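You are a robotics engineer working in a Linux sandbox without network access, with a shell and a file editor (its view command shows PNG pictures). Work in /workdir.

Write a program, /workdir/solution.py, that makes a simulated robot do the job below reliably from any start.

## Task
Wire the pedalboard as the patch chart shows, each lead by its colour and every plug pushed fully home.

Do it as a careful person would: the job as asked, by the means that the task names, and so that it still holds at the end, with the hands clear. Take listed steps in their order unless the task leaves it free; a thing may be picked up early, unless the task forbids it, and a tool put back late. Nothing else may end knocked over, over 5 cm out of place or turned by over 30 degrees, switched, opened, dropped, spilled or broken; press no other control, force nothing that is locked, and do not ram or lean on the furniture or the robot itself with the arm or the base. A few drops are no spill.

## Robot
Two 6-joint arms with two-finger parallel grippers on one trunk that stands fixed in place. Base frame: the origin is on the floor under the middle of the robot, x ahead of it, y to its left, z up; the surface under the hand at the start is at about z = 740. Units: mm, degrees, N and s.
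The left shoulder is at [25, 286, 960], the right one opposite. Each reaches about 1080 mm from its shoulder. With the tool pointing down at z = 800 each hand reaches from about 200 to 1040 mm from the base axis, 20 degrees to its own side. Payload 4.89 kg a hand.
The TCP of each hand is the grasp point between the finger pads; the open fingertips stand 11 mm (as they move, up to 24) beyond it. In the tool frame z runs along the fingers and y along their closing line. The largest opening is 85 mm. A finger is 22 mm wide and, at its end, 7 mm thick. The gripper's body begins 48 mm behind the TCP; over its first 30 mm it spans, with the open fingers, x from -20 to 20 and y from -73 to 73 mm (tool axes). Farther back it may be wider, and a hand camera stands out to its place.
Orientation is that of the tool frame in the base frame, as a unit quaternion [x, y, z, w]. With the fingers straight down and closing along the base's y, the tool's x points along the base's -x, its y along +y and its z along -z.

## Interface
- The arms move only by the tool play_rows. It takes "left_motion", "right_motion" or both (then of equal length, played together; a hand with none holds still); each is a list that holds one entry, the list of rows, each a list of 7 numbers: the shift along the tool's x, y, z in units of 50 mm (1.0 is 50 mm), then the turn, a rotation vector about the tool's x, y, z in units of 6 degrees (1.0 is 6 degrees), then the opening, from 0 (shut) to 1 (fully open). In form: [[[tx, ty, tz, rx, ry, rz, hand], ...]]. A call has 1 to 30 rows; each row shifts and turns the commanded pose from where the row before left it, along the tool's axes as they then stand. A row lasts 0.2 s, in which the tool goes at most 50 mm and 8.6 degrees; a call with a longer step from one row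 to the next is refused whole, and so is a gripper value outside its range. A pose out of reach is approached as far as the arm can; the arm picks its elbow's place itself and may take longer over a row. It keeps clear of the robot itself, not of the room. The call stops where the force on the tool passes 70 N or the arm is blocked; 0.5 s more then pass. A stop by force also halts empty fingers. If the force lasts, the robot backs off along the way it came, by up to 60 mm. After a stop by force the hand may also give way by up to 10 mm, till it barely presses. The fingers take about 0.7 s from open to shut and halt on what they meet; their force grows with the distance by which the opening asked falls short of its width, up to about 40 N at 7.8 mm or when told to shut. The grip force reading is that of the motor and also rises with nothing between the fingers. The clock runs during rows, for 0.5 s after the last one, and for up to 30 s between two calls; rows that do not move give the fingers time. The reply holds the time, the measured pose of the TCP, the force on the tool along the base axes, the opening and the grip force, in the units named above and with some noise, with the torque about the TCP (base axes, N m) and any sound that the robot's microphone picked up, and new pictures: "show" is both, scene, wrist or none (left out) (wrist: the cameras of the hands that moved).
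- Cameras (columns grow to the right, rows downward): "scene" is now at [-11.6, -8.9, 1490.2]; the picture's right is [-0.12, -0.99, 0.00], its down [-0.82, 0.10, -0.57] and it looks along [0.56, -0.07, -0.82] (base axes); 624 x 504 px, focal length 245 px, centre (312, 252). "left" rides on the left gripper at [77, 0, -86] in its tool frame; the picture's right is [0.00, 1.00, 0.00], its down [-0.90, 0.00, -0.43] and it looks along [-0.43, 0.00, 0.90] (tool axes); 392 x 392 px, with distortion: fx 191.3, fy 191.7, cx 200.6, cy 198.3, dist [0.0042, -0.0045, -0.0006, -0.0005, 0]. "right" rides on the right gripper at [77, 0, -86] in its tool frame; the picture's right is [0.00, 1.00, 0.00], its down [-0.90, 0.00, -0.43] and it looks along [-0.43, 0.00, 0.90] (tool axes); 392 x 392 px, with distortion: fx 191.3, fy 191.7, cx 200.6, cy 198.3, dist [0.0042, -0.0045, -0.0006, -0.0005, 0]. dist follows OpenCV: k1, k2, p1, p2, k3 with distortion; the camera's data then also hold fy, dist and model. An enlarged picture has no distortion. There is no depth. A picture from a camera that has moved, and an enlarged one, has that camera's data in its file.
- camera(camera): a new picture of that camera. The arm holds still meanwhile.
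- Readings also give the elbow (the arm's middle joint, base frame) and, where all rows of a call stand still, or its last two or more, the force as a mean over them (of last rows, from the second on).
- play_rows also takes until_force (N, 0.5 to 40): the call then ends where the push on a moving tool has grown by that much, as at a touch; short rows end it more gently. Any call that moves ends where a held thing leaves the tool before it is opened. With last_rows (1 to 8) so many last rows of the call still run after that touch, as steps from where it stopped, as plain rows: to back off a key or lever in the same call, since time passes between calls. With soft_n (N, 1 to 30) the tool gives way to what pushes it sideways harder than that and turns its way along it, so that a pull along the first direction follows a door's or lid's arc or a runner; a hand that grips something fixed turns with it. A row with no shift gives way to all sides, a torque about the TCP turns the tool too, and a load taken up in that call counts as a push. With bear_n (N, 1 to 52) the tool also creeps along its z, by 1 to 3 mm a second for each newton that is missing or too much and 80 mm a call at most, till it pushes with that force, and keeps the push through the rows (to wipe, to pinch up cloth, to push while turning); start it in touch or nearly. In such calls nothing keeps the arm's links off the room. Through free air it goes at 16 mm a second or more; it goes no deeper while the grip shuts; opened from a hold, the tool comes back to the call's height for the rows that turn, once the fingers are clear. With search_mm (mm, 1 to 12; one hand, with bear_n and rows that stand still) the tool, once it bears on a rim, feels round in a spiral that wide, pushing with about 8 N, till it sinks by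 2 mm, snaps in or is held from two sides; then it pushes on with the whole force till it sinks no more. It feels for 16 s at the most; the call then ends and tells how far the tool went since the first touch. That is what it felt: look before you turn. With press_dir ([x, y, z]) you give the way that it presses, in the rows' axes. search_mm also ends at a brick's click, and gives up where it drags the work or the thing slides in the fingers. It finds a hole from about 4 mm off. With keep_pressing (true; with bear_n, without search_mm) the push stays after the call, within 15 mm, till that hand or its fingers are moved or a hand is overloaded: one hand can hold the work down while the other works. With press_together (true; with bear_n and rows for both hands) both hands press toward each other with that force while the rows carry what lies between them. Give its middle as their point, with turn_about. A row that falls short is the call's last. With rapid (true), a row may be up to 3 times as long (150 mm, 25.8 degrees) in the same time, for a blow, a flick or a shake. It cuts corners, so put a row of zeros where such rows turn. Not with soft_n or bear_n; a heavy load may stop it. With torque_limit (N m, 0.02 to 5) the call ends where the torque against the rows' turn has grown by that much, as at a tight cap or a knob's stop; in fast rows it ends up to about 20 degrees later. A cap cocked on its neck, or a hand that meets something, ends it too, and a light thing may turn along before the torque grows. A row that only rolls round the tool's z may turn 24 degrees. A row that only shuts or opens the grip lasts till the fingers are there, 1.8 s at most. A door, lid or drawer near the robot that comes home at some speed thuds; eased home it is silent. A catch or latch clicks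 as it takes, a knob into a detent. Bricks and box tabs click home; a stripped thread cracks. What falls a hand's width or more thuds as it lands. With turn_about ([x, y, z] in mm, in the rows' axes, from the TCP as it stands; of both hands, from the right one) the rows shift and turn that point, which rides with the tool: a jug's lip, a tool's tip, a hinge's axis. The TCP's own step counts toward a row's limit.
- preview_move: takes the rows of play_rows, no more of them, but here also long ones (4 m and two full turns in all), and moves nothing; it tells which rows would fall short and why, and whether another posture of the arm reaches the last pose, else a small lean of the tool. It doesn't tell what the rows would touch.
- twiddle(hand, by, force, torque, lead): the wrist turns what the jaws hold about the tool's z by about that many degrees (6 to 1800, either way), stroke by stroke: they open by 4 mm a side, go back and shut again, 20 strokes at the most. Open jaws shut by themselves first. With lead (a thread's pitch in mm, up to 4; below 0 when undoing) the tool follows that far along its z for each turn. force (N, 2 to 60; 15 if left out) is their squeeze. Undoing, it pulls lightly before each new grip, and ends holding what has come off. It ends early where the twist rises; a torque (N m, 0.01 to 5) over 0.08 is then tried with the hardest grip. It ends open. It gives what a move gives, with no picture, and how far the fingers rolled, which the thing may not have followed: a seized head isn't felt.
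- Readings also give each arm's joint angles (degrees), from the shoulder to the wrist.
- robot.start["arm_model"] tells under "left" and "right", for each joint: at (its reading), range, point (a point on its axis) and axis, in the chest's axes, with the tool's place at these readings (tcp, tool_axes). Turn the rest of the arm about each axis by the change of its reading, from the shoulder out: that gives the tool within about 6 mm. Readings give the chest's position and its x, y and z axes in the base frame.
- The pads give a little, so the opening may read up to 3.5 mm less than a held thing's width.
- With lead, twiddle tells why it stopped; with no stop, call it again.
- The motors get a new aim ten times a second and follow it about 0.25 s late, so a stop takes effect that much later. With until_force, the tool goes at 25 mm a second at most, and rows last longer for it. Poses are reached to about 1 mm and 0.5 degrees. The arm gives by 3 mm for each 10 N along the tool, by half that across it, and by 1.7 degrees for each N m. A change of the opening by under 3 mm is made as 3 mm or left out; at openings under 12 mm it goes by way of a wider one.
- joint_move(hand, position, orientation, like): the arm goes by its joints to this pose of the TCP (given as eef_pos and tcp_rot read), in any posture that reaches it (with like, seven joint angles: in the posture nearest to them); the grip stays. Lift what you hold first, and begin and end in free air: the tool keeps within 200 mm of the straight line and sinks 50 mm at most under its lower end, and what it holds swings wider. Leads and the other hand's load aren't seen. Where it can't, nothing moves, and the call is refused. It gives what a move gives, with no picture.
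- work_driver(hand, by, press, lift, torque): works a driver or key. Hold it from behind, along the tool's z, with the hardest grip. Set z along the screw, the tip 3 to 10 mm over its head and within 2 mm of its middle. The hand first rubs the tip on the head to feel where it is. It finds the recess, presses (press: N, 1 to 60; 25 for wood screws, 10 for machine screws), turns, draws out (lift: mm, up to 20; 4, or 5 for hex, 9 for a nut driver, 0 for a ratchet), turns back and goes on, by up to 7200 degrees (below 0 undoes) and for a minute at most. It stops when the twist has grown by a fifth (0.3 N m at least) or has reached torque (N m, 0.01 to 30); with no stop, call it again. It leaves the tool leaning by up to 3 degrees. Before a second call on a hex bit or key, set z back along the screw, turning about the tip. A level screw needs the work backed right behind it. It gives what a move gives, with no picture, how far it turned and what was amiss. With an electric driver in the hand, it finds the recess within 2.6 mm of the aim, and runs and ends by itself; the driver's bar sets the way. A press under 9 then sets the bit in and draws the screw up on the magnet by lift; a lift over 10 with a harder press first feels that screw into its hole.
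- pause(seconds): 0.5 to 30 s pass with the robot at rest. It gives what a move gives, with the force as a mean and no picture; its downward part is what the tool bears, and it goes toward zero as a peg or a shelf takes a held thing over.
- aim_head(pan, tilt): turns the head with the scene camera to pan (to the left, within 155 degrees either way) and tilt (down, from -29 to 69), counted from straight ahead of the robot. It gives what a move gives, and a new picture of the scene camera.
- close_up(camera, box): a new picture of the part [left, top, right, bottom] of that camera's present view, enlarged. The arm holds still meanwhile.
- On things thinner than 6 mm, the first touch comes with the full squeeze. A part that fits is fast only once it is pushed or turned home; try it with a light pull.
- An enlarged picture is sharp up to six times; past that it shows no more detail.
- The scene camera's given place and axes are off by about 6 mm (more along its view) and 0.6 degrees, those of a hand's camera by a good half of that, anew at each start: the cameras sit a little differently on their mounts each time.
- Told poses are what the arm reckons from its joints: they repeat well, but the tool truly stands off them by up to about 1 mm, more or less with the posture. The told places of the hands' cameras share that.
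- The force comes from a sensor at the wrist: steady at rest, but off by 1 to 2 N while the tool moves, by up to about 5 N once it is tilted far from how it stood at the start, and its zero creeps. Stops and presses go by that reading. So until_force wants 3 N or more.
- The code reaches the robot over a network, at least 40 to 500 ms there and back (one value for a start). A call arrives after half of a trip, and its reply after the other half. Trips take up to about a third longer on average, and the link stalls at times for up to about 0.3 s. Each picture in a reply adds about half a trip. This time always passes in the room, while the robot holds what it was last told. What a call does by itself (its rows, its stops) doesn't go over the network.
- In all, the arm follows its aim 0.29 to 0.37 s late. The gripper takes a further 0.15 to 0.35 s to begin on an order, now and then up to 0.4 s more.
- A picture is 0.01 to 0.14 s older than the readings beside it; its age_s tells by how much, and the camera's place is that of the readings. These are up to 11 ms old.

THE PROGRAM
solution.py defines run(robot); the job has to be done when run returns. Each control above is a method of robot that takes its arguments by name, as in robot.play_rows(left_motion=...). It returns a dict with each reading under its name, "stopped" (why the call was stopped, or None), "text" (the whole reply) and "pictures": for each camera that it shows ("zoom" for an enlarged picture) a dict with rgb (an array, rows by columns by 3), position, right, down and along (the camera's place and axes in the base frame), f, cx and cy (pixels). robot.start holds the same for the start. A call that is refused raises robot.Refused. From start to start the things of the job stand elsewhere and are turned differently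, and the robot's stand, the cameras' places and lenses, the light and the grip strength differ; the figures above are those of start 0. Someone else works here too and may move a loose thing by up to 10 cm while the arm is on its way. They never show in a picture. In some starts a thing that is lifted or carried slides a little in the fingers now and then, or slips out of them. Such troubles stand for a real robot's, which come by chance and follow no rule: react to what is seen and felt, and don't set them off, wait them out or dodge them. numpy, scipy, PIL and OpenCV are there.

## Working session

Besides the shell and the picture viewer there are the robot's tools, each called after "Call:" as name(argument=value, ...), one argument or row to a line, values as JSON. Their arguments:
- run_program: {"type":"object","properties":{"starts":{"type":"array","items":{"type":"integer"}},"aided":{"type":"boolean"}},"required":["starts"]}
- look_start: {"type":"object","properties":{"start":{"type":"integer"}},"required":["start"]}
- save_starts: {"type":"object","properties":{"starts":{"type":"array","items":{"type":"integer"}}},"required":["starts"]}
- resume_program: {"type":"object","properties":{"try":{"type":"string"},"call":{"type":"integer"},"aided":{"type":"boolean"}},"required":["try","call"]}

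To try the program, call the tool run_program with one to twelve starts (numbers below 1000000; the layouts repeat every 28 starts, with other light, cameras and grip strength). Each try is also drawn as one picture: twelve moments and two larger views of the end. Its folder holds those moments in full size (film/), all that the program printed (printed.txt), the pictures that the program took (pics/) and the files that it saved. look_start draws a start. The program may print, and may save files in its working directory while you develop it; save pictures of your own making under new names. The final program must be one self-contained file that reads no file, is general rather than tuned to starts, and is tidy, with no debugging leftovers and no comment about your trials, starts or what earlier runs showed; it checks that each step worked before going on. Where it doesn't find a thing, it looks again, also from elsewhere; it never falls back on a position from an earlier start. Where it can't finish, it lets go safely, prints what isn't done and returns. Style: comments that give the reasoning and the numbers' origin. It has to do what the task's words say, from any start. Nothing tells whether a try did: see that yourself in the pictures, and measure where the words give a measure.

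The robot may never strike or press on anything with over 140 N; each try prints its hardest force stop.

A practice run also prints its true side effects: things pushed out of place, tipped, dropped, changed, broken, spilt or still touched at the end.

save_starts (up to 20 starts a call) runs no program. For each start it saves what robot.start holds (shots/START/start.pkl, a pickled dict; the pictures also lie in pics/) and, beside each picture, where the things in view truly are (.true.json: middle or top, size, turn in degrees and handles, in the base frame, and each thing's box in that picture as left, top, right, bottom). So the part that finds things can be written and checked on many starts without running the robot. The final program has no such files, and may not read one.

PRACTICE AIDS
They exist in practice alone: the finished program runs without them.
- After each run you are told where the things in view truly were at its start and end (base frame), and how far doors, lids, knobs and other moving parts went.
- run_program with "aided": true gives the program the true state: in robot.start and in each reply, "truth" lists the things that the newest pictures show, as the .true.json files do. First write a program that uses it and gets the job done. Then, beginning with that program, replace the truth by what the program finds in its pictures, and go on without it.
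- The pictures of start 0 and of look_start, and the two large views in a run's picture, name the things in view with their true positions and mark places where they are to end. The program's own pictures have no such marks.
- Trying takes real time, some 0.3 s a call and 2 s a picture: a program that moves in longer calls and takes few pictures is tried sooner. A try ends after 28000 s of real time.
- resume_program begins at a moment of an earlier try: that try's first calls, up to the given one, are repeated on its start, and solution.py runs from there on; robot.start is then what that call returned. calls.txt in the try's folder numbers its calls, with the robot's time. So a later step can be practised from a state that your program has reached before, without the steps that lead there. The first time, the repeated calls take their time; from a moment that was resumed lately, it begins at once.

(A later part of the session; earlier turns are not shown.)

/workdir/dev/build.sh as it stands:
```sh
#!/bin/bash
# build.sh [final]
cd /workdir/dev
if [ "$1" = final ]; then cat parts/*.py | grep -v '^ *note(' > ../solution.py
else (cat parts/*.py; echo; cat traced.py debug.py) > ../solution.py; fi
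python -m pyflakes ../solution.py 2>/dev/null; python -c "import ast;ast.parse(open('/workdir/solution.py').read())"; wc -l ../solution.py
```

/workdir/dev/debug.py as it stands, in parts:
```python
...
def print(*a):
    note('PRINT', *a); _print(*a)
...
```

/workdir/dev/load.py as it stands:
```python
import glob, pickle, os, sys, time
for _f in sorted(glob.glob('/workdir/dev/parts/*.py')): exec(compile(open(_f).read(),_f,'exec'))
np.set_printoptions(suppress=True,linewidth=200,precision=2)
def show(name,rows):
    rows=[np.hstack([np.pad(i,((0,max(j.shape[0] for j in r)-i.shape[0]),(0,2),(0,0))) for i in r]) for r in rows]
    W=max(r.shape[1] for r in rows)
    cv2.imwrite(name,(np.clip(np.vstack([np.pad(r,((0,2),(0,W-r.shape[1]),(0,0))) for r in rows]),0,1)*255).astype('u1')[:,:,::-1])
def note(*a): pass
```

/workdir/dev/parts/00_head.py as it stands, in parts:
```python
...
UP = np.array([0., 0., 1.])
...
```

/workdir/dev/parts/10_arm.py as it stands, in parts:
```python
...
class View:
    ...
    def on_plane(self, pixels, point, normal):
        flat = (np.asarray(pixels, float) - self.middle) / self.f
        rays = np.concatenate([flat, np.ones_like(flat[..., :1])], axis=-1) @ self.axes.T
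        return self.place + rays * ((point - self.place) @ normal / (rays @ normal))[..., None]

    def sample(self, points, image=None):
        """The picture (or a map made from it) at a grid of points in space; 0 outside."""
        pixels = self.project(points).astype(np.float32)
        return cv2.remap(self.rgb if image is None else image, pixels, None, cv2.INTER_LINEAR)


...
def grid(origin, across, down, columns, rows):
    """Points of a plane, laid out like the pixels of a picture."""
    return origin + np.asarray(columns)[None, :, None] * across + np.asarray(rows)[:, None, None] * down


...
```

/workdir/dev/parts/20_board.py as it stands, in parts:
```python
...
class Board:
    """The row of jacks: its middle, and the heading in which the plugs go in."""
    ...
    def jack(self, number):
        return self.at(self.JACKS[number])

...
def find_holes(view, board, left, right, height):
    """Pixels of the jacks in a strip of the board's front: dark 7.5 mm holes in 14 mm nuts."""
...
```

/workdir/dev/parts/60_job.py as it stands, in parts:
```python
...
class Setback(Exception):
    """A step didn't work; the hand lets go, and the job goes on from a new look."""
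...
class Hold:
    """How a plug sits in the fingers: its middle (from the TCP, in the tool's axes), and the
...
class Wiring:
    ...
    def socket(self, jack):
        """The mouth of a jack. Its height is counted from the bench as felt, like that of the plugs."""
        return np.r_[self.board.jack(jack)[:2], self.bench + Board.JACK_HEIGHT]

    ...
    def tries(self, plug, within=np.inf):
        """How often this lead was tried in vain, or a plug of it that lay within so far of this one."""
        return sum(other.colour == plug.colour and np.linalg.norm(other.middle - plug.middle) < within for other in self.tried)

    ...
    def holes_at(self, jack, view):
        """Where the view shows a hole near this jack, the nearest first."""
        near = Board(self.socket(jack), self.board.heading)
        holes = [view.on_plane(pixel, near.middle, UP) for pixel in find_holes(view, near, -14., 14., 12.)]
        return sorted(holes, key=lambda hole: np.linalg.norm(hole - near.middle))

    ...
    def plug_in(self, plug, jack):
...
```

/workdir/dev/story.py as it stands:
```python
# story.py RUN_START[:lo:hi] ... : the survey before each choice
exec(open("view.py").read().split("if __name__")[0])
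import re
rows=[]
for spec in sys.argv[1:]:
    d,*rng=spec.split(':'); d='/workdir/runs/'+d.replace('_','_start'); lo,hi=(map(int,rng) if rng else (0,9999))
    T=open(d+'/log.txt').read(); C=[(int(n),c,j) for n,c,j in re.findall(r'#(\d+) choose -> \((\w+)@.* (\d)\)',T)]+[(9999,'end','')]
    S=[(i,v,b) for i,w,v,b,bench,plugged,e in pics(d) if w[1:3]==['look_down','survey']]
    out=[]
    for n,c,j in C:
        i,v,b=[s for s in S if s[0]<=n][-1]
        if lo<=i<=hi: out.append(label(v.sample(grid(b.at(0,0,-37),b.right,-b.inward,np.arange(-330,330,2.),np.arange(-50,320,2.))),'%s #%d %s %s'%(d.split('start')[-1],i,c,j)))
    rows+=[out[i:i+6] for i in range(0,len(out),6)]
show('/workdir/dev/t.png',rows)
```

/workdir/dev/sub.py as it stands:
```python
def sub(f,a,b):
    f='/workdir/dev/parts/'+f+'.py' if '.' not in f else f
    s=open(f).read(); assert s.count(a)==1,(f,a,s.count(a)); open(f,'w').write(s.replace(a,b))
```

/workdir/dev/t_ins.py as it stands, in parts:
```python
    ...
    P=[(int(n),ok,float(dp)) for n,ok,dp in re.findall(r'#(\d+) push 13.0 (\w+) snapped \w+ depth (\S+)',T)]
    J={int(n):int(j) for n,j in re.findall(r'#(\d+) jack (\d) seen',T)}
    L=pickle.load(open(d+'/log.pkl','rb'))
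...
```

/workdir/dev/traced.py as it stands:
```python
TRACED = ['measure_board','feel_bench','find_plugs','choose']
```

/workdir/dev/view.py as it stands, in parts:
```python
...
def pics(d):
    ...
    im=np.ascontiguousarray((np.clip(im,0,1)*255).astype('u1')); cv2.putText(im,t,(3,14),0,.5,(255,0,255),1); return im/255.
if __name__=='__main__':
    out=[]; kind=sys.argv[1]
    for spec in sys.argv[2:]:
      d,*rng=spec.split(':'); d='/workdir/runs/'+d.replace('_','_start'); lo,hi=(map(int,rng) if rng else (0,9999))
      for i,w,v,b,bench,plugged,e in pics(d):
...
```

```bash
cd /workdir/dev; awk '/#11[6-9] |#1[23][0-9] /' ../runs/020_start102/log.txt | cut -c1-210 | head -48; timeout 100 python story.py 020_102:60:185 020_93:95:195 020_96:150:240
```

```text
 283.5 #116 moved [-0.4  0.8] -0.2 False
 283.5 #116 find_plugs -> (red@[-138. -118.]/3/1.21 red@[ -90. -116.]/3/1.04 blue@[-204. -115.]/-9/1.03 blue@[-251. -105.]/-9/0.99 white@[288. -70.]/22/0.89 white@[243. -88.]/23/0.87)
 283.5 #116 choose -> (red@[ -90. -116.]/3/1.04 6)
 291.0 #117     go:131<travel:876<hover:1149 [ -88.3 -133.7  130.6] F [-0.2 -0.1  0.5] gap 23.5
 291.0 #118 closer red@[ -90. -116.]/3/1.04 red@[ -89. -115.]/3/1.02 gone False
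 291.0 #118 grasp Grasp(red@[ -89. -115.]/3/1.02 lean 5 room 5.0 open 24.0 aside 0.0 entry [-25.  -1.   0.]) covered True
 294.8 #119     go:131<travel:876<take:1175 [-105.9 -146.2   65.9] F [-0.   0.6  0.8] gap 0.0
 299.3 #120     go:131<feel:866<take:1176 [ -89.4 -121.4   -2.4] F [-0.1 -0.1  1. ] gap 0.0
 300.8 #121     grip:150<take:1177<plug_in:1325 [ -89.4 -121.4   -2.3] F [-0.1 -0.2  0.9] gap 23.9
 303.6 #122     go:131<take:1179<plug_in:1325 [ -89.7 -119.1  -16. ] F [-0.   0.7  2.4] gap 23.9 stopped in row 9 (right hand): the force on the tool changed by as muc
 304.7 #123     go:131<feel:866<take:1180 [ -89.4 -119.1  -16.5] F [-1.2  0.8  5.7] gap 23.9
 310.5 #124     grip:150<take:1183<plug_in:1325 [ -87.4 -119.9  -16.5] F [ 1.8 -0.4  7.4] gap 14.5
 310.5 #125 in hand [-2.8  0.5  0.3]
 312.6 #126     go:131<carry:1217<plug_in:1330 [ -92.7 -134.4  -14.5] F [-3.6  3.9  2.1] gap 14.7 stopped in row 1 (right hand): the force on the tool changed by as muc
 312.6 #126 snag
 312.6 #126 give way -3.6 3.2
 314.1 #127     go:131<shift:145<give_way:899 [-105.6 -122.1  -15.5] F [ 1.3 -0.5  0.7] gap 14.5
 320.2 #128     go:131<feel:866<carry:1224 [-106.3  -86.3   95.9] F [-3.6  1.9 -7.4] gap 14.7 stopped in row 5 (right hand): the force on the tool changed by as muc
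 320.2 #128 PRINT Setback: stopped with the plug in hand.
 321.2 #129     go:131<shift:145<let_go:1414 [-105.9  -92.8   95. ] F [-4.3  2.6 -8.3] gap 14.7
 321.2 #129 lay down red@[-168. -150.]/0/1.00
 324.5 #130     go:131<let_go:1418<work:1461 [-136.8 -126.1   75.2] F [ 2.9  1.3 -1.7] gap 14.5 stopped in row 3 (right hand): the force on the tool changed by as muc
 324.5 #130 give way 2.9 0.6
 326.0 #131     go:131<shift:145<give_way:899 [-118.9 -121.4   75.2] F [ 0.7  0.  -1. ] gap 14.5
 327.6 #132     go:131<shift:145<lower:931 [-110.4 -121.4   57.3] F [ 0.1  0.1 -0.5] gap 2.7 heard: thud stopped in row 1 (right hand): the force on the tool changed by as muc
 328.9 #133     grip:150<let_go:1421<work:1461 [ -95.7 -121.6   59.8] F [-0.1 -0.2 -0.4] gap 12.8
 331.6 #134     go:131<shift:145<draw_out:914 [ -97.8 -135.2  100.9] F [-0.4  0.1  0.3] gap 12.8
 333.3 #135     grip:150<rise:925<let_go:1423 [ -97.9 -135.2  100.8] F [-0.1  0.1  0.1] gap 60.1
 341.4 #136     go:131<travel:876<look_down:993 [   3.9 -103.   253.1] F [-0.1  0.7  0.4] gap 23.9
 341.4 #137 moved [ 0.3 -0.5] 0.2 False
 341.4 #137 find_plugs -> (red@[-149.  -89.]/16/1.15 red@[-94. -84.]/20/1.11 blue@[-204. -113.]/-10/1.01 blue@[-250. -104.]/-10/0.98 white@[288. -70.]/22/0.90 white@[243. -88.]/22/0.88)
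 341.4 #137 choose -> (red@[-94. -84.]/20/1.11 6)
 348.9 #138     go:131<travel:876<hover:1149 [ -84.6 -100.8  131.9] F [ 0.1  0.1 -0.2] gap 23.9
 348.9 #139 closer red@[-94. -84.]/20/1.11 red@[-94. -84.]/20/1.15 gone False
 348.9 #139 grasp Grasp(red@[-94. -84.]/20/1.15 lean 5 room 5.0 open 24.0 aside 0.0 entry [8. 3. 0.]) covered False
```

View /workdir/dev/t.png

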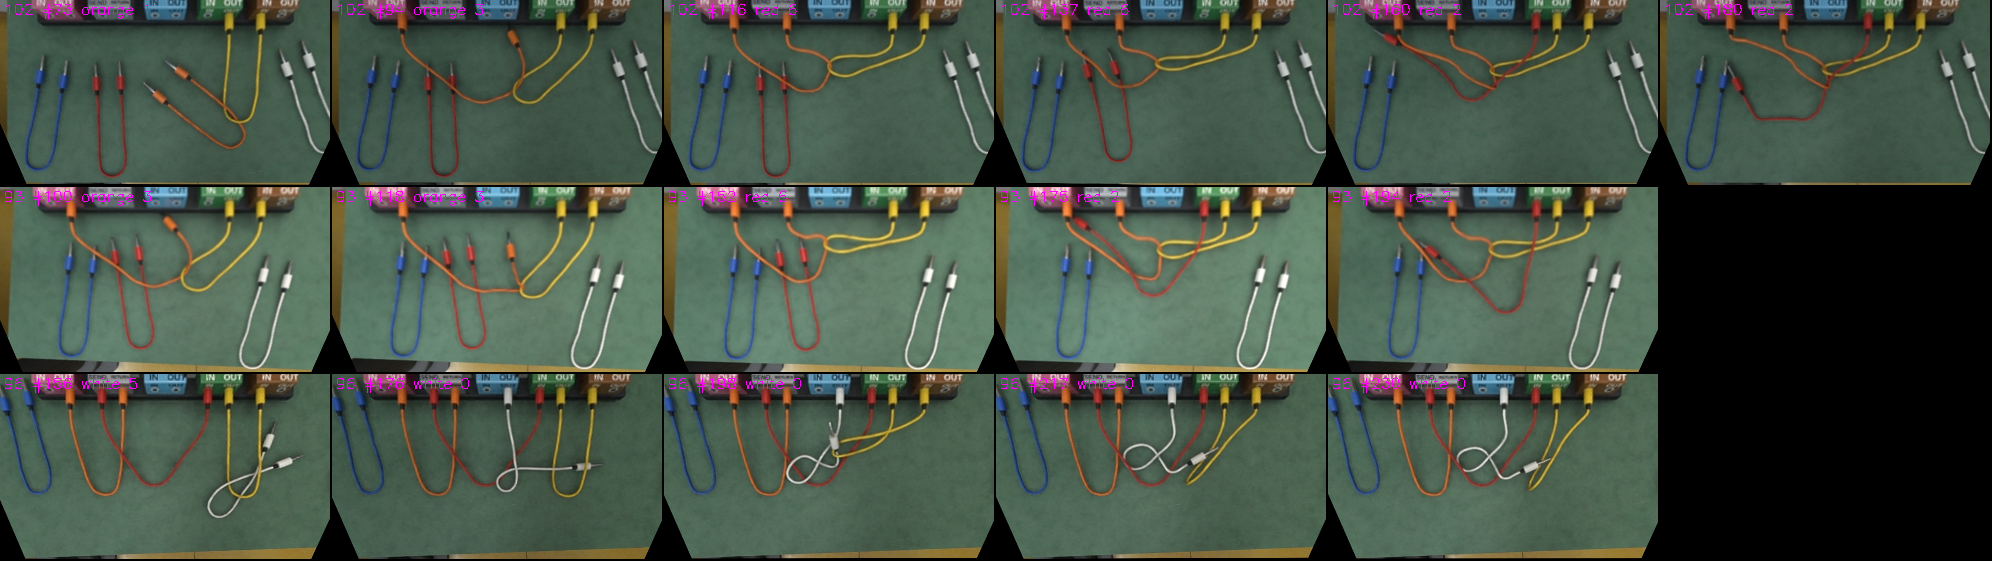

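```bash
cd /workdir/dev; cat > t.py <<'E'
exec(open("view.py").read().split("if __name__")[0])
import re
out=[]
for s in ('020_87','020_106'):
    d='/workdir/runs/'+s.replace('_','_start'); T=open(d+'/log.txt').read()
    J={int(n):int(j) for n,j in re.findall(r'#(\d+) jack (\d) seen',T)}; row=[];row2=[]
    for i,w,v,b,bench,plugged,e in pics(d):
        if i in J:
            row.append(cv2.resize(v.rgb[::-1,::-1],None,fx=.48,fy=.48,interpolation=cv2.INTER_AREA))
            row2.append(v.sample(grid(b.jack(J[i]),b.right,-UP,np.arange(-47,47,.5),np.arange(-25,20,.5))))
    out+=[row,row2]
show('t.png',out)
E
timeout 100 python t.py
```

```text
(no output)
```

View /workdir/dev/t.png

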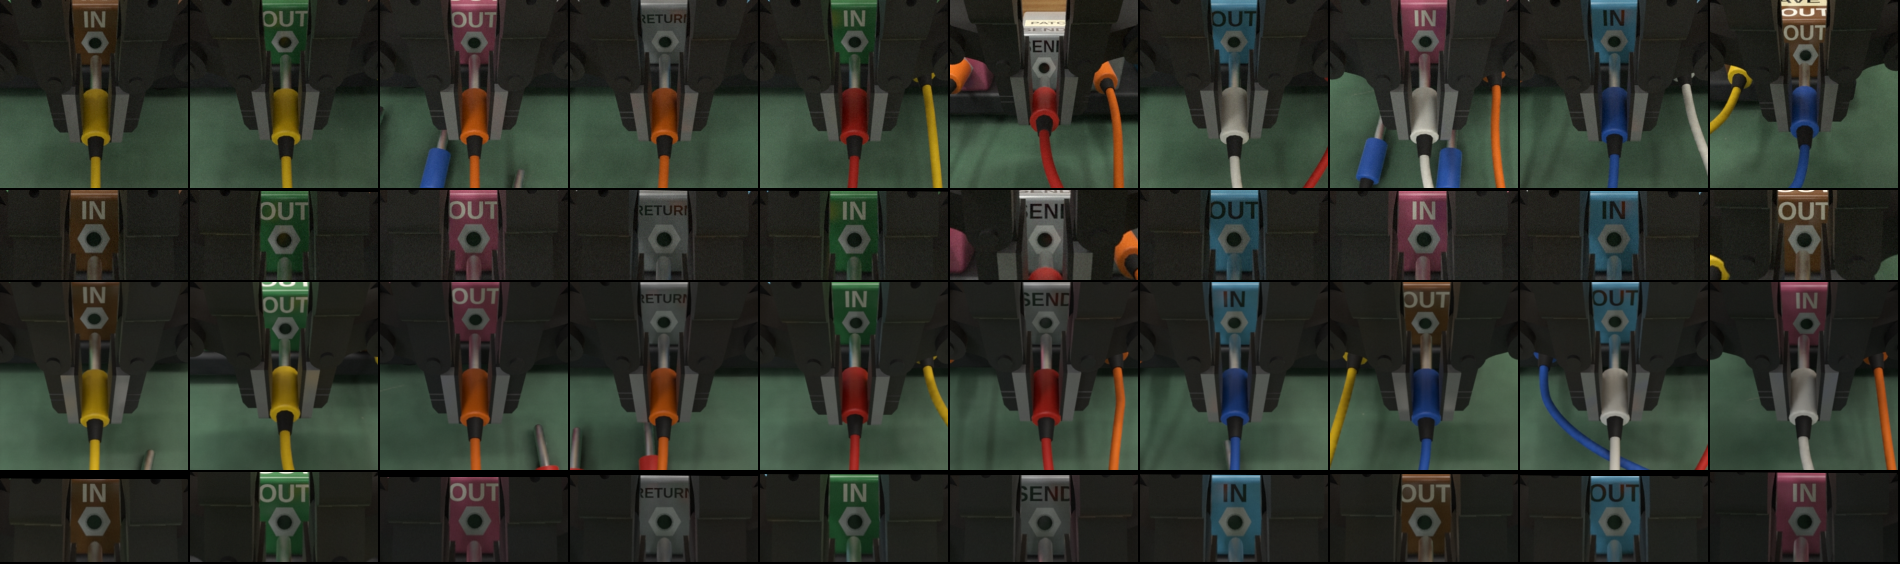

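```bash
cd /workdir/dev; python - <<'E'
import re,glob,numpy as np
v=[]
for r in ('014','016','017','019','020'):
    for d in glob.glob('/workdir/runs/%s_start*/log.txt'%r):
        v+=[(np.hypot(float(a),float(b)),a,b,d[14:-8]) for a,b in re.findall(r'jack \d seen (\S+) (\S+)',open(d).read())]
v.sort(); print(len(v),v[-6:],sum(x[0]==0 for x in v))
g=[]
for r in ('014','016','017','019','020'):
    for d in glob.glob('/workdir/runs/%s_start*/log.txt'%r):
        g+=[float(a) for a in re.findall(r'grip:\d+<take:\d+<plug_in.* gap (\S+)\n.*in hand',open(d).read())]
print(np.unique(g,return_counts=True))
E
```

```text
441 [(np.float64(2.6), '-0.0', '2.6', '020_start102'), (np.float64(2.6019223662515376), '-0.1', '2.6', '017_start68'), (np.float64(2.6248809496813372), '2.0', '1.7', '016_start4'), (np.float64(2.816025568065745), '0.8', '2.7', '016_start4'), (np.float64(2.8861739379323623), '-0.7', '2.8', '020_start102'), (np.float64(4.6), '0.0', '4.6', '020_start102')] 1
(array([13.4, 13.5, 13.6, 13.7, 13.9, 14. , 14.1, 14.5]), array([  7,  25,  51,  61,  91, 118,  88,   1]))
```

```bash
cd /workdir/dev; cat > e6.py <<'E'
from sub import sub
sub('60_job', '''        """Where the view shows a hole near this jack, the nearest first."""
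        near = Board(self.socket(jack), self.board.heading)
        holes = [view.on_plane(pixel, near.middle, UP) for pixel in find_holes(view, near, -14., 14., 12.)]
        return sorted(holes, key=lambda hole: np.linalg.norm(hole - near.middle))
''', '''        """Where the view shows this jack's empty hole, or None. Since the survey the board creeps by
        a few mm at most; a hole that is farther off may be another jack's."""
        near = Board(self.socket(jack), self.board.heading)
        holes = (view.on_plane(pixel, near.middle, UP) for pixel in find_holes(view, near, -14., 14., 12.))
        return next((hole for hole in holes if np.linalg.norm(hole - near.middle) < 8.), None)
''')
sub('60_job', "def holes_at(", "def hole_of(")
sub('60_job', '''        holes = self.holes_at(jack, view)
        # Either the board has been moved, or, if it happens again, a cable hides the jack.
        if not holes and not self.tries(hold.plug):
            raise Setback('the jack is not to be seen')
        mouth = holes[0] if holes else self.socket(jack)
''', '''        mouth = self.hole_of(jack, view)
        if mouth is None:
            # Either the board has been moved, or, if it happens again, a cable hides the jack.
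            if not self.tries(hold.plug):
                raise Setback('the jack is not to be seen')
            mouth = self.socket(jack)
''')
sub('60_job', "if shift is None and self.holes_at(jack, view):", "if shift is None and self.hole_of(jack, view) is not None:")
sub('60_job', '''    def begin_hold(self, plug):
        """The fingers have shut on this plug, if they stand a barrel's width apart."""
        if abs(self.arm.gap - 13.7) > 1.6:
            raise Setback(f'the fingers shut to {self.arm.gap} mm')
        self.hold = Hold(self.arm, plug)
''', '''    def check_grip(self):
        """Fingers that have a plug stand a barrel's width apart, less the 0.3 mm that the pads give."""
        if abs(self.arm.gap - 13.7) > 1.6:
            raise Setback(f'the fingers stand {self.arm.gap} mm apart, so they have no plug')

    def begin_hold(self, plug):
        self.check_grip()
        self.hold = Hold(self.arm, plug)
''')
sub('60_job', '''        """A view of the held plug, and how it shows there (see plug_shift)."""
''', '''        """A view of the held plug, and how it shows there (see plug_shift)."""
        self.check_grip()
''')
sub('60_job', '''guard=11.):
            # The fingers have hooked''', '''guard=11.):
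            self.check_grip()
            # The fingers have hooked''')
sub('60_job', '''        arm, inward = self.arm, self.board.inward
        reached''', '''        self.check_grip()
        arm, inward = self.arm, self.board.inward
        reached''')
E
python e6.py; ./build.sh; python - <<'E'
import re,glob,numpy as np
g=[]
for r in ('014','016','017','019','020'):
    for d in glob.glob('/workdir/runs/%s_start*/log.txt'%r):
        g+=[(float(a),d[14:-8],l) for l,a in re.findall(r'(<carry|<line_up|<push|search).* gap (\S+)',open(d).read()) ]
v=np.array([x[0] for x in g]); print(np.unique(v[v<24],return_counts=True)); print([x for x in g if x[0]<12.8 or 14.6<x[0]<24])
E
```

```text
1560 ../solution.py
(array([13.4, 13.5, 13.6, 13.7, 13.9, 14. , 14.1, 14.7]), array([ 88, 304, 556, 731, 416, 583, 425,   2]))
[(14.7, '020_start102', '<carry'), (14.7, '020_start102', '<carry')]
```

```bash
cd /workdir/dev; python - <<'E'
from sub import sub
sub('60_job', "if self.hold is not None and arm.gap > 10.:", "if self.hold is not None and arm.gap > 1.:")
E
./build.sh final; python -m pyflakes ../solution.py; grep -n "note\|print\|open(" ../solution.py; awk 'length>125' ../solution.py | wc -l; grep -n -i "start\b\|trial\|run \|earlier\|tries" ../solution.py | grep "#\|\"\"\"" ; grep -n "before, found\|shift = plug_shift" -A2 ../solution.py | head -40
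```

```text
1490 ../solution.py
314:    """Which box has this paint; the chart's tabs are printed in the same colours."""
1477:                print(f'Setback: {setback}.')
1486:        print('All leads are plugged as the chart shows, and seen fully home.')
1490:        print(f'Not done: {reason}. Plugs left out: {(", ".join(missing) or "none") if wiring.wanted else "all"}.')
4
46:    # From robot.start["arm_model"]: the arm's plane passes 135 mm from its base axis, the last
492:        # Face on, with 60 px to a row, the bars run from column 210 to 330.
1147:        here, a clear earlier sighting stands."""
1024:            before, found = self.board, self.board.found_in(self.top.view, self.pedals)
1025-            self.board = found or self.find_board_roughly()
1026-            if found and max(np.linalg.norm(found.jack(end) - before.jack(end)) for end in (0, -1)) < 6.:
--
1218:        shift = plug_shift(view, self.hold.plug, 12.)
1219-        self.hold.seen |= shift is not None
1220-        return view, shift
--
1365:        shift = plug_shift(view, plug, 18.)
1366-        if shift is None and self.hole_of(jack, view) is not None:
1367-            self.plugged.remove(jack)
--
1388:                shift = plug_shift(view, self.seated(jack, 10.), 16.)
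1389-                if shift is not None:
1390-                    outs[jack] = 10. - shift[0]
python3.13: No module named pyflakes
```

```bash
cd /workdir/dev; cat > lint.py <<'E'
import ast,re,builtins
src=open('/workdir/solution.py').read(); t=ast.parse(src)
for f in ast.walk(t):
    if isinstance(f,ast.FunctionDef):
        st={n.id for n in ast.walk(f) if isinstance(n,ast.Name) and isinstance(n.ctx,ast.Store)}|{a.arg for a in f.args.args}
        ld={n.id for n in ast.walk(f) if isinstance(n,ast.Name) and isinstance(n.ctx,ast.Load)}
        if st-ld-{'_','self'}: print('unused',f.name,st-ld-{'_','self'})
        if len(re.findall(r'\b%s\b'%f.name,src))<2 and f.name not in('__init__',): print('uncalled',f.name)
allst={n.id for n in ast.walk(t) if isinstance(n,ast.Name) and isinstance(n.ctx,ast.Store)}|{a.arg for a in ast.walk(t) if isinstance(a,ast.arg)}|{n.name for n in ast.walk(t) if isinstance(n,(ast.FunctionDef,ast.ClassDef,ast.ExceptHandler))}|{a.asname or a.name for a in ast.walk(t) if isinstance(a,ast.alias)}|set(dir(builtins))
print('undefined',{n.id for n in ast.walk(t) if isinstance(n,ast.Name)}-allst)
S={n.attr for n in ast.walk(t) if isinstance(n,ast.Attribute) and isinstance(n.ctx,ast.Store)}; L={n.attr for n in ast.walk(t) if isinstance(n,ast.Attribute) and isinstance(n.ctx,ast.Load)}
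print('attrs unread',S-L)
E
python lint.py; cp ../solution.py old/final_a.py
```

```text
undefined set()
attrs unread set()
```

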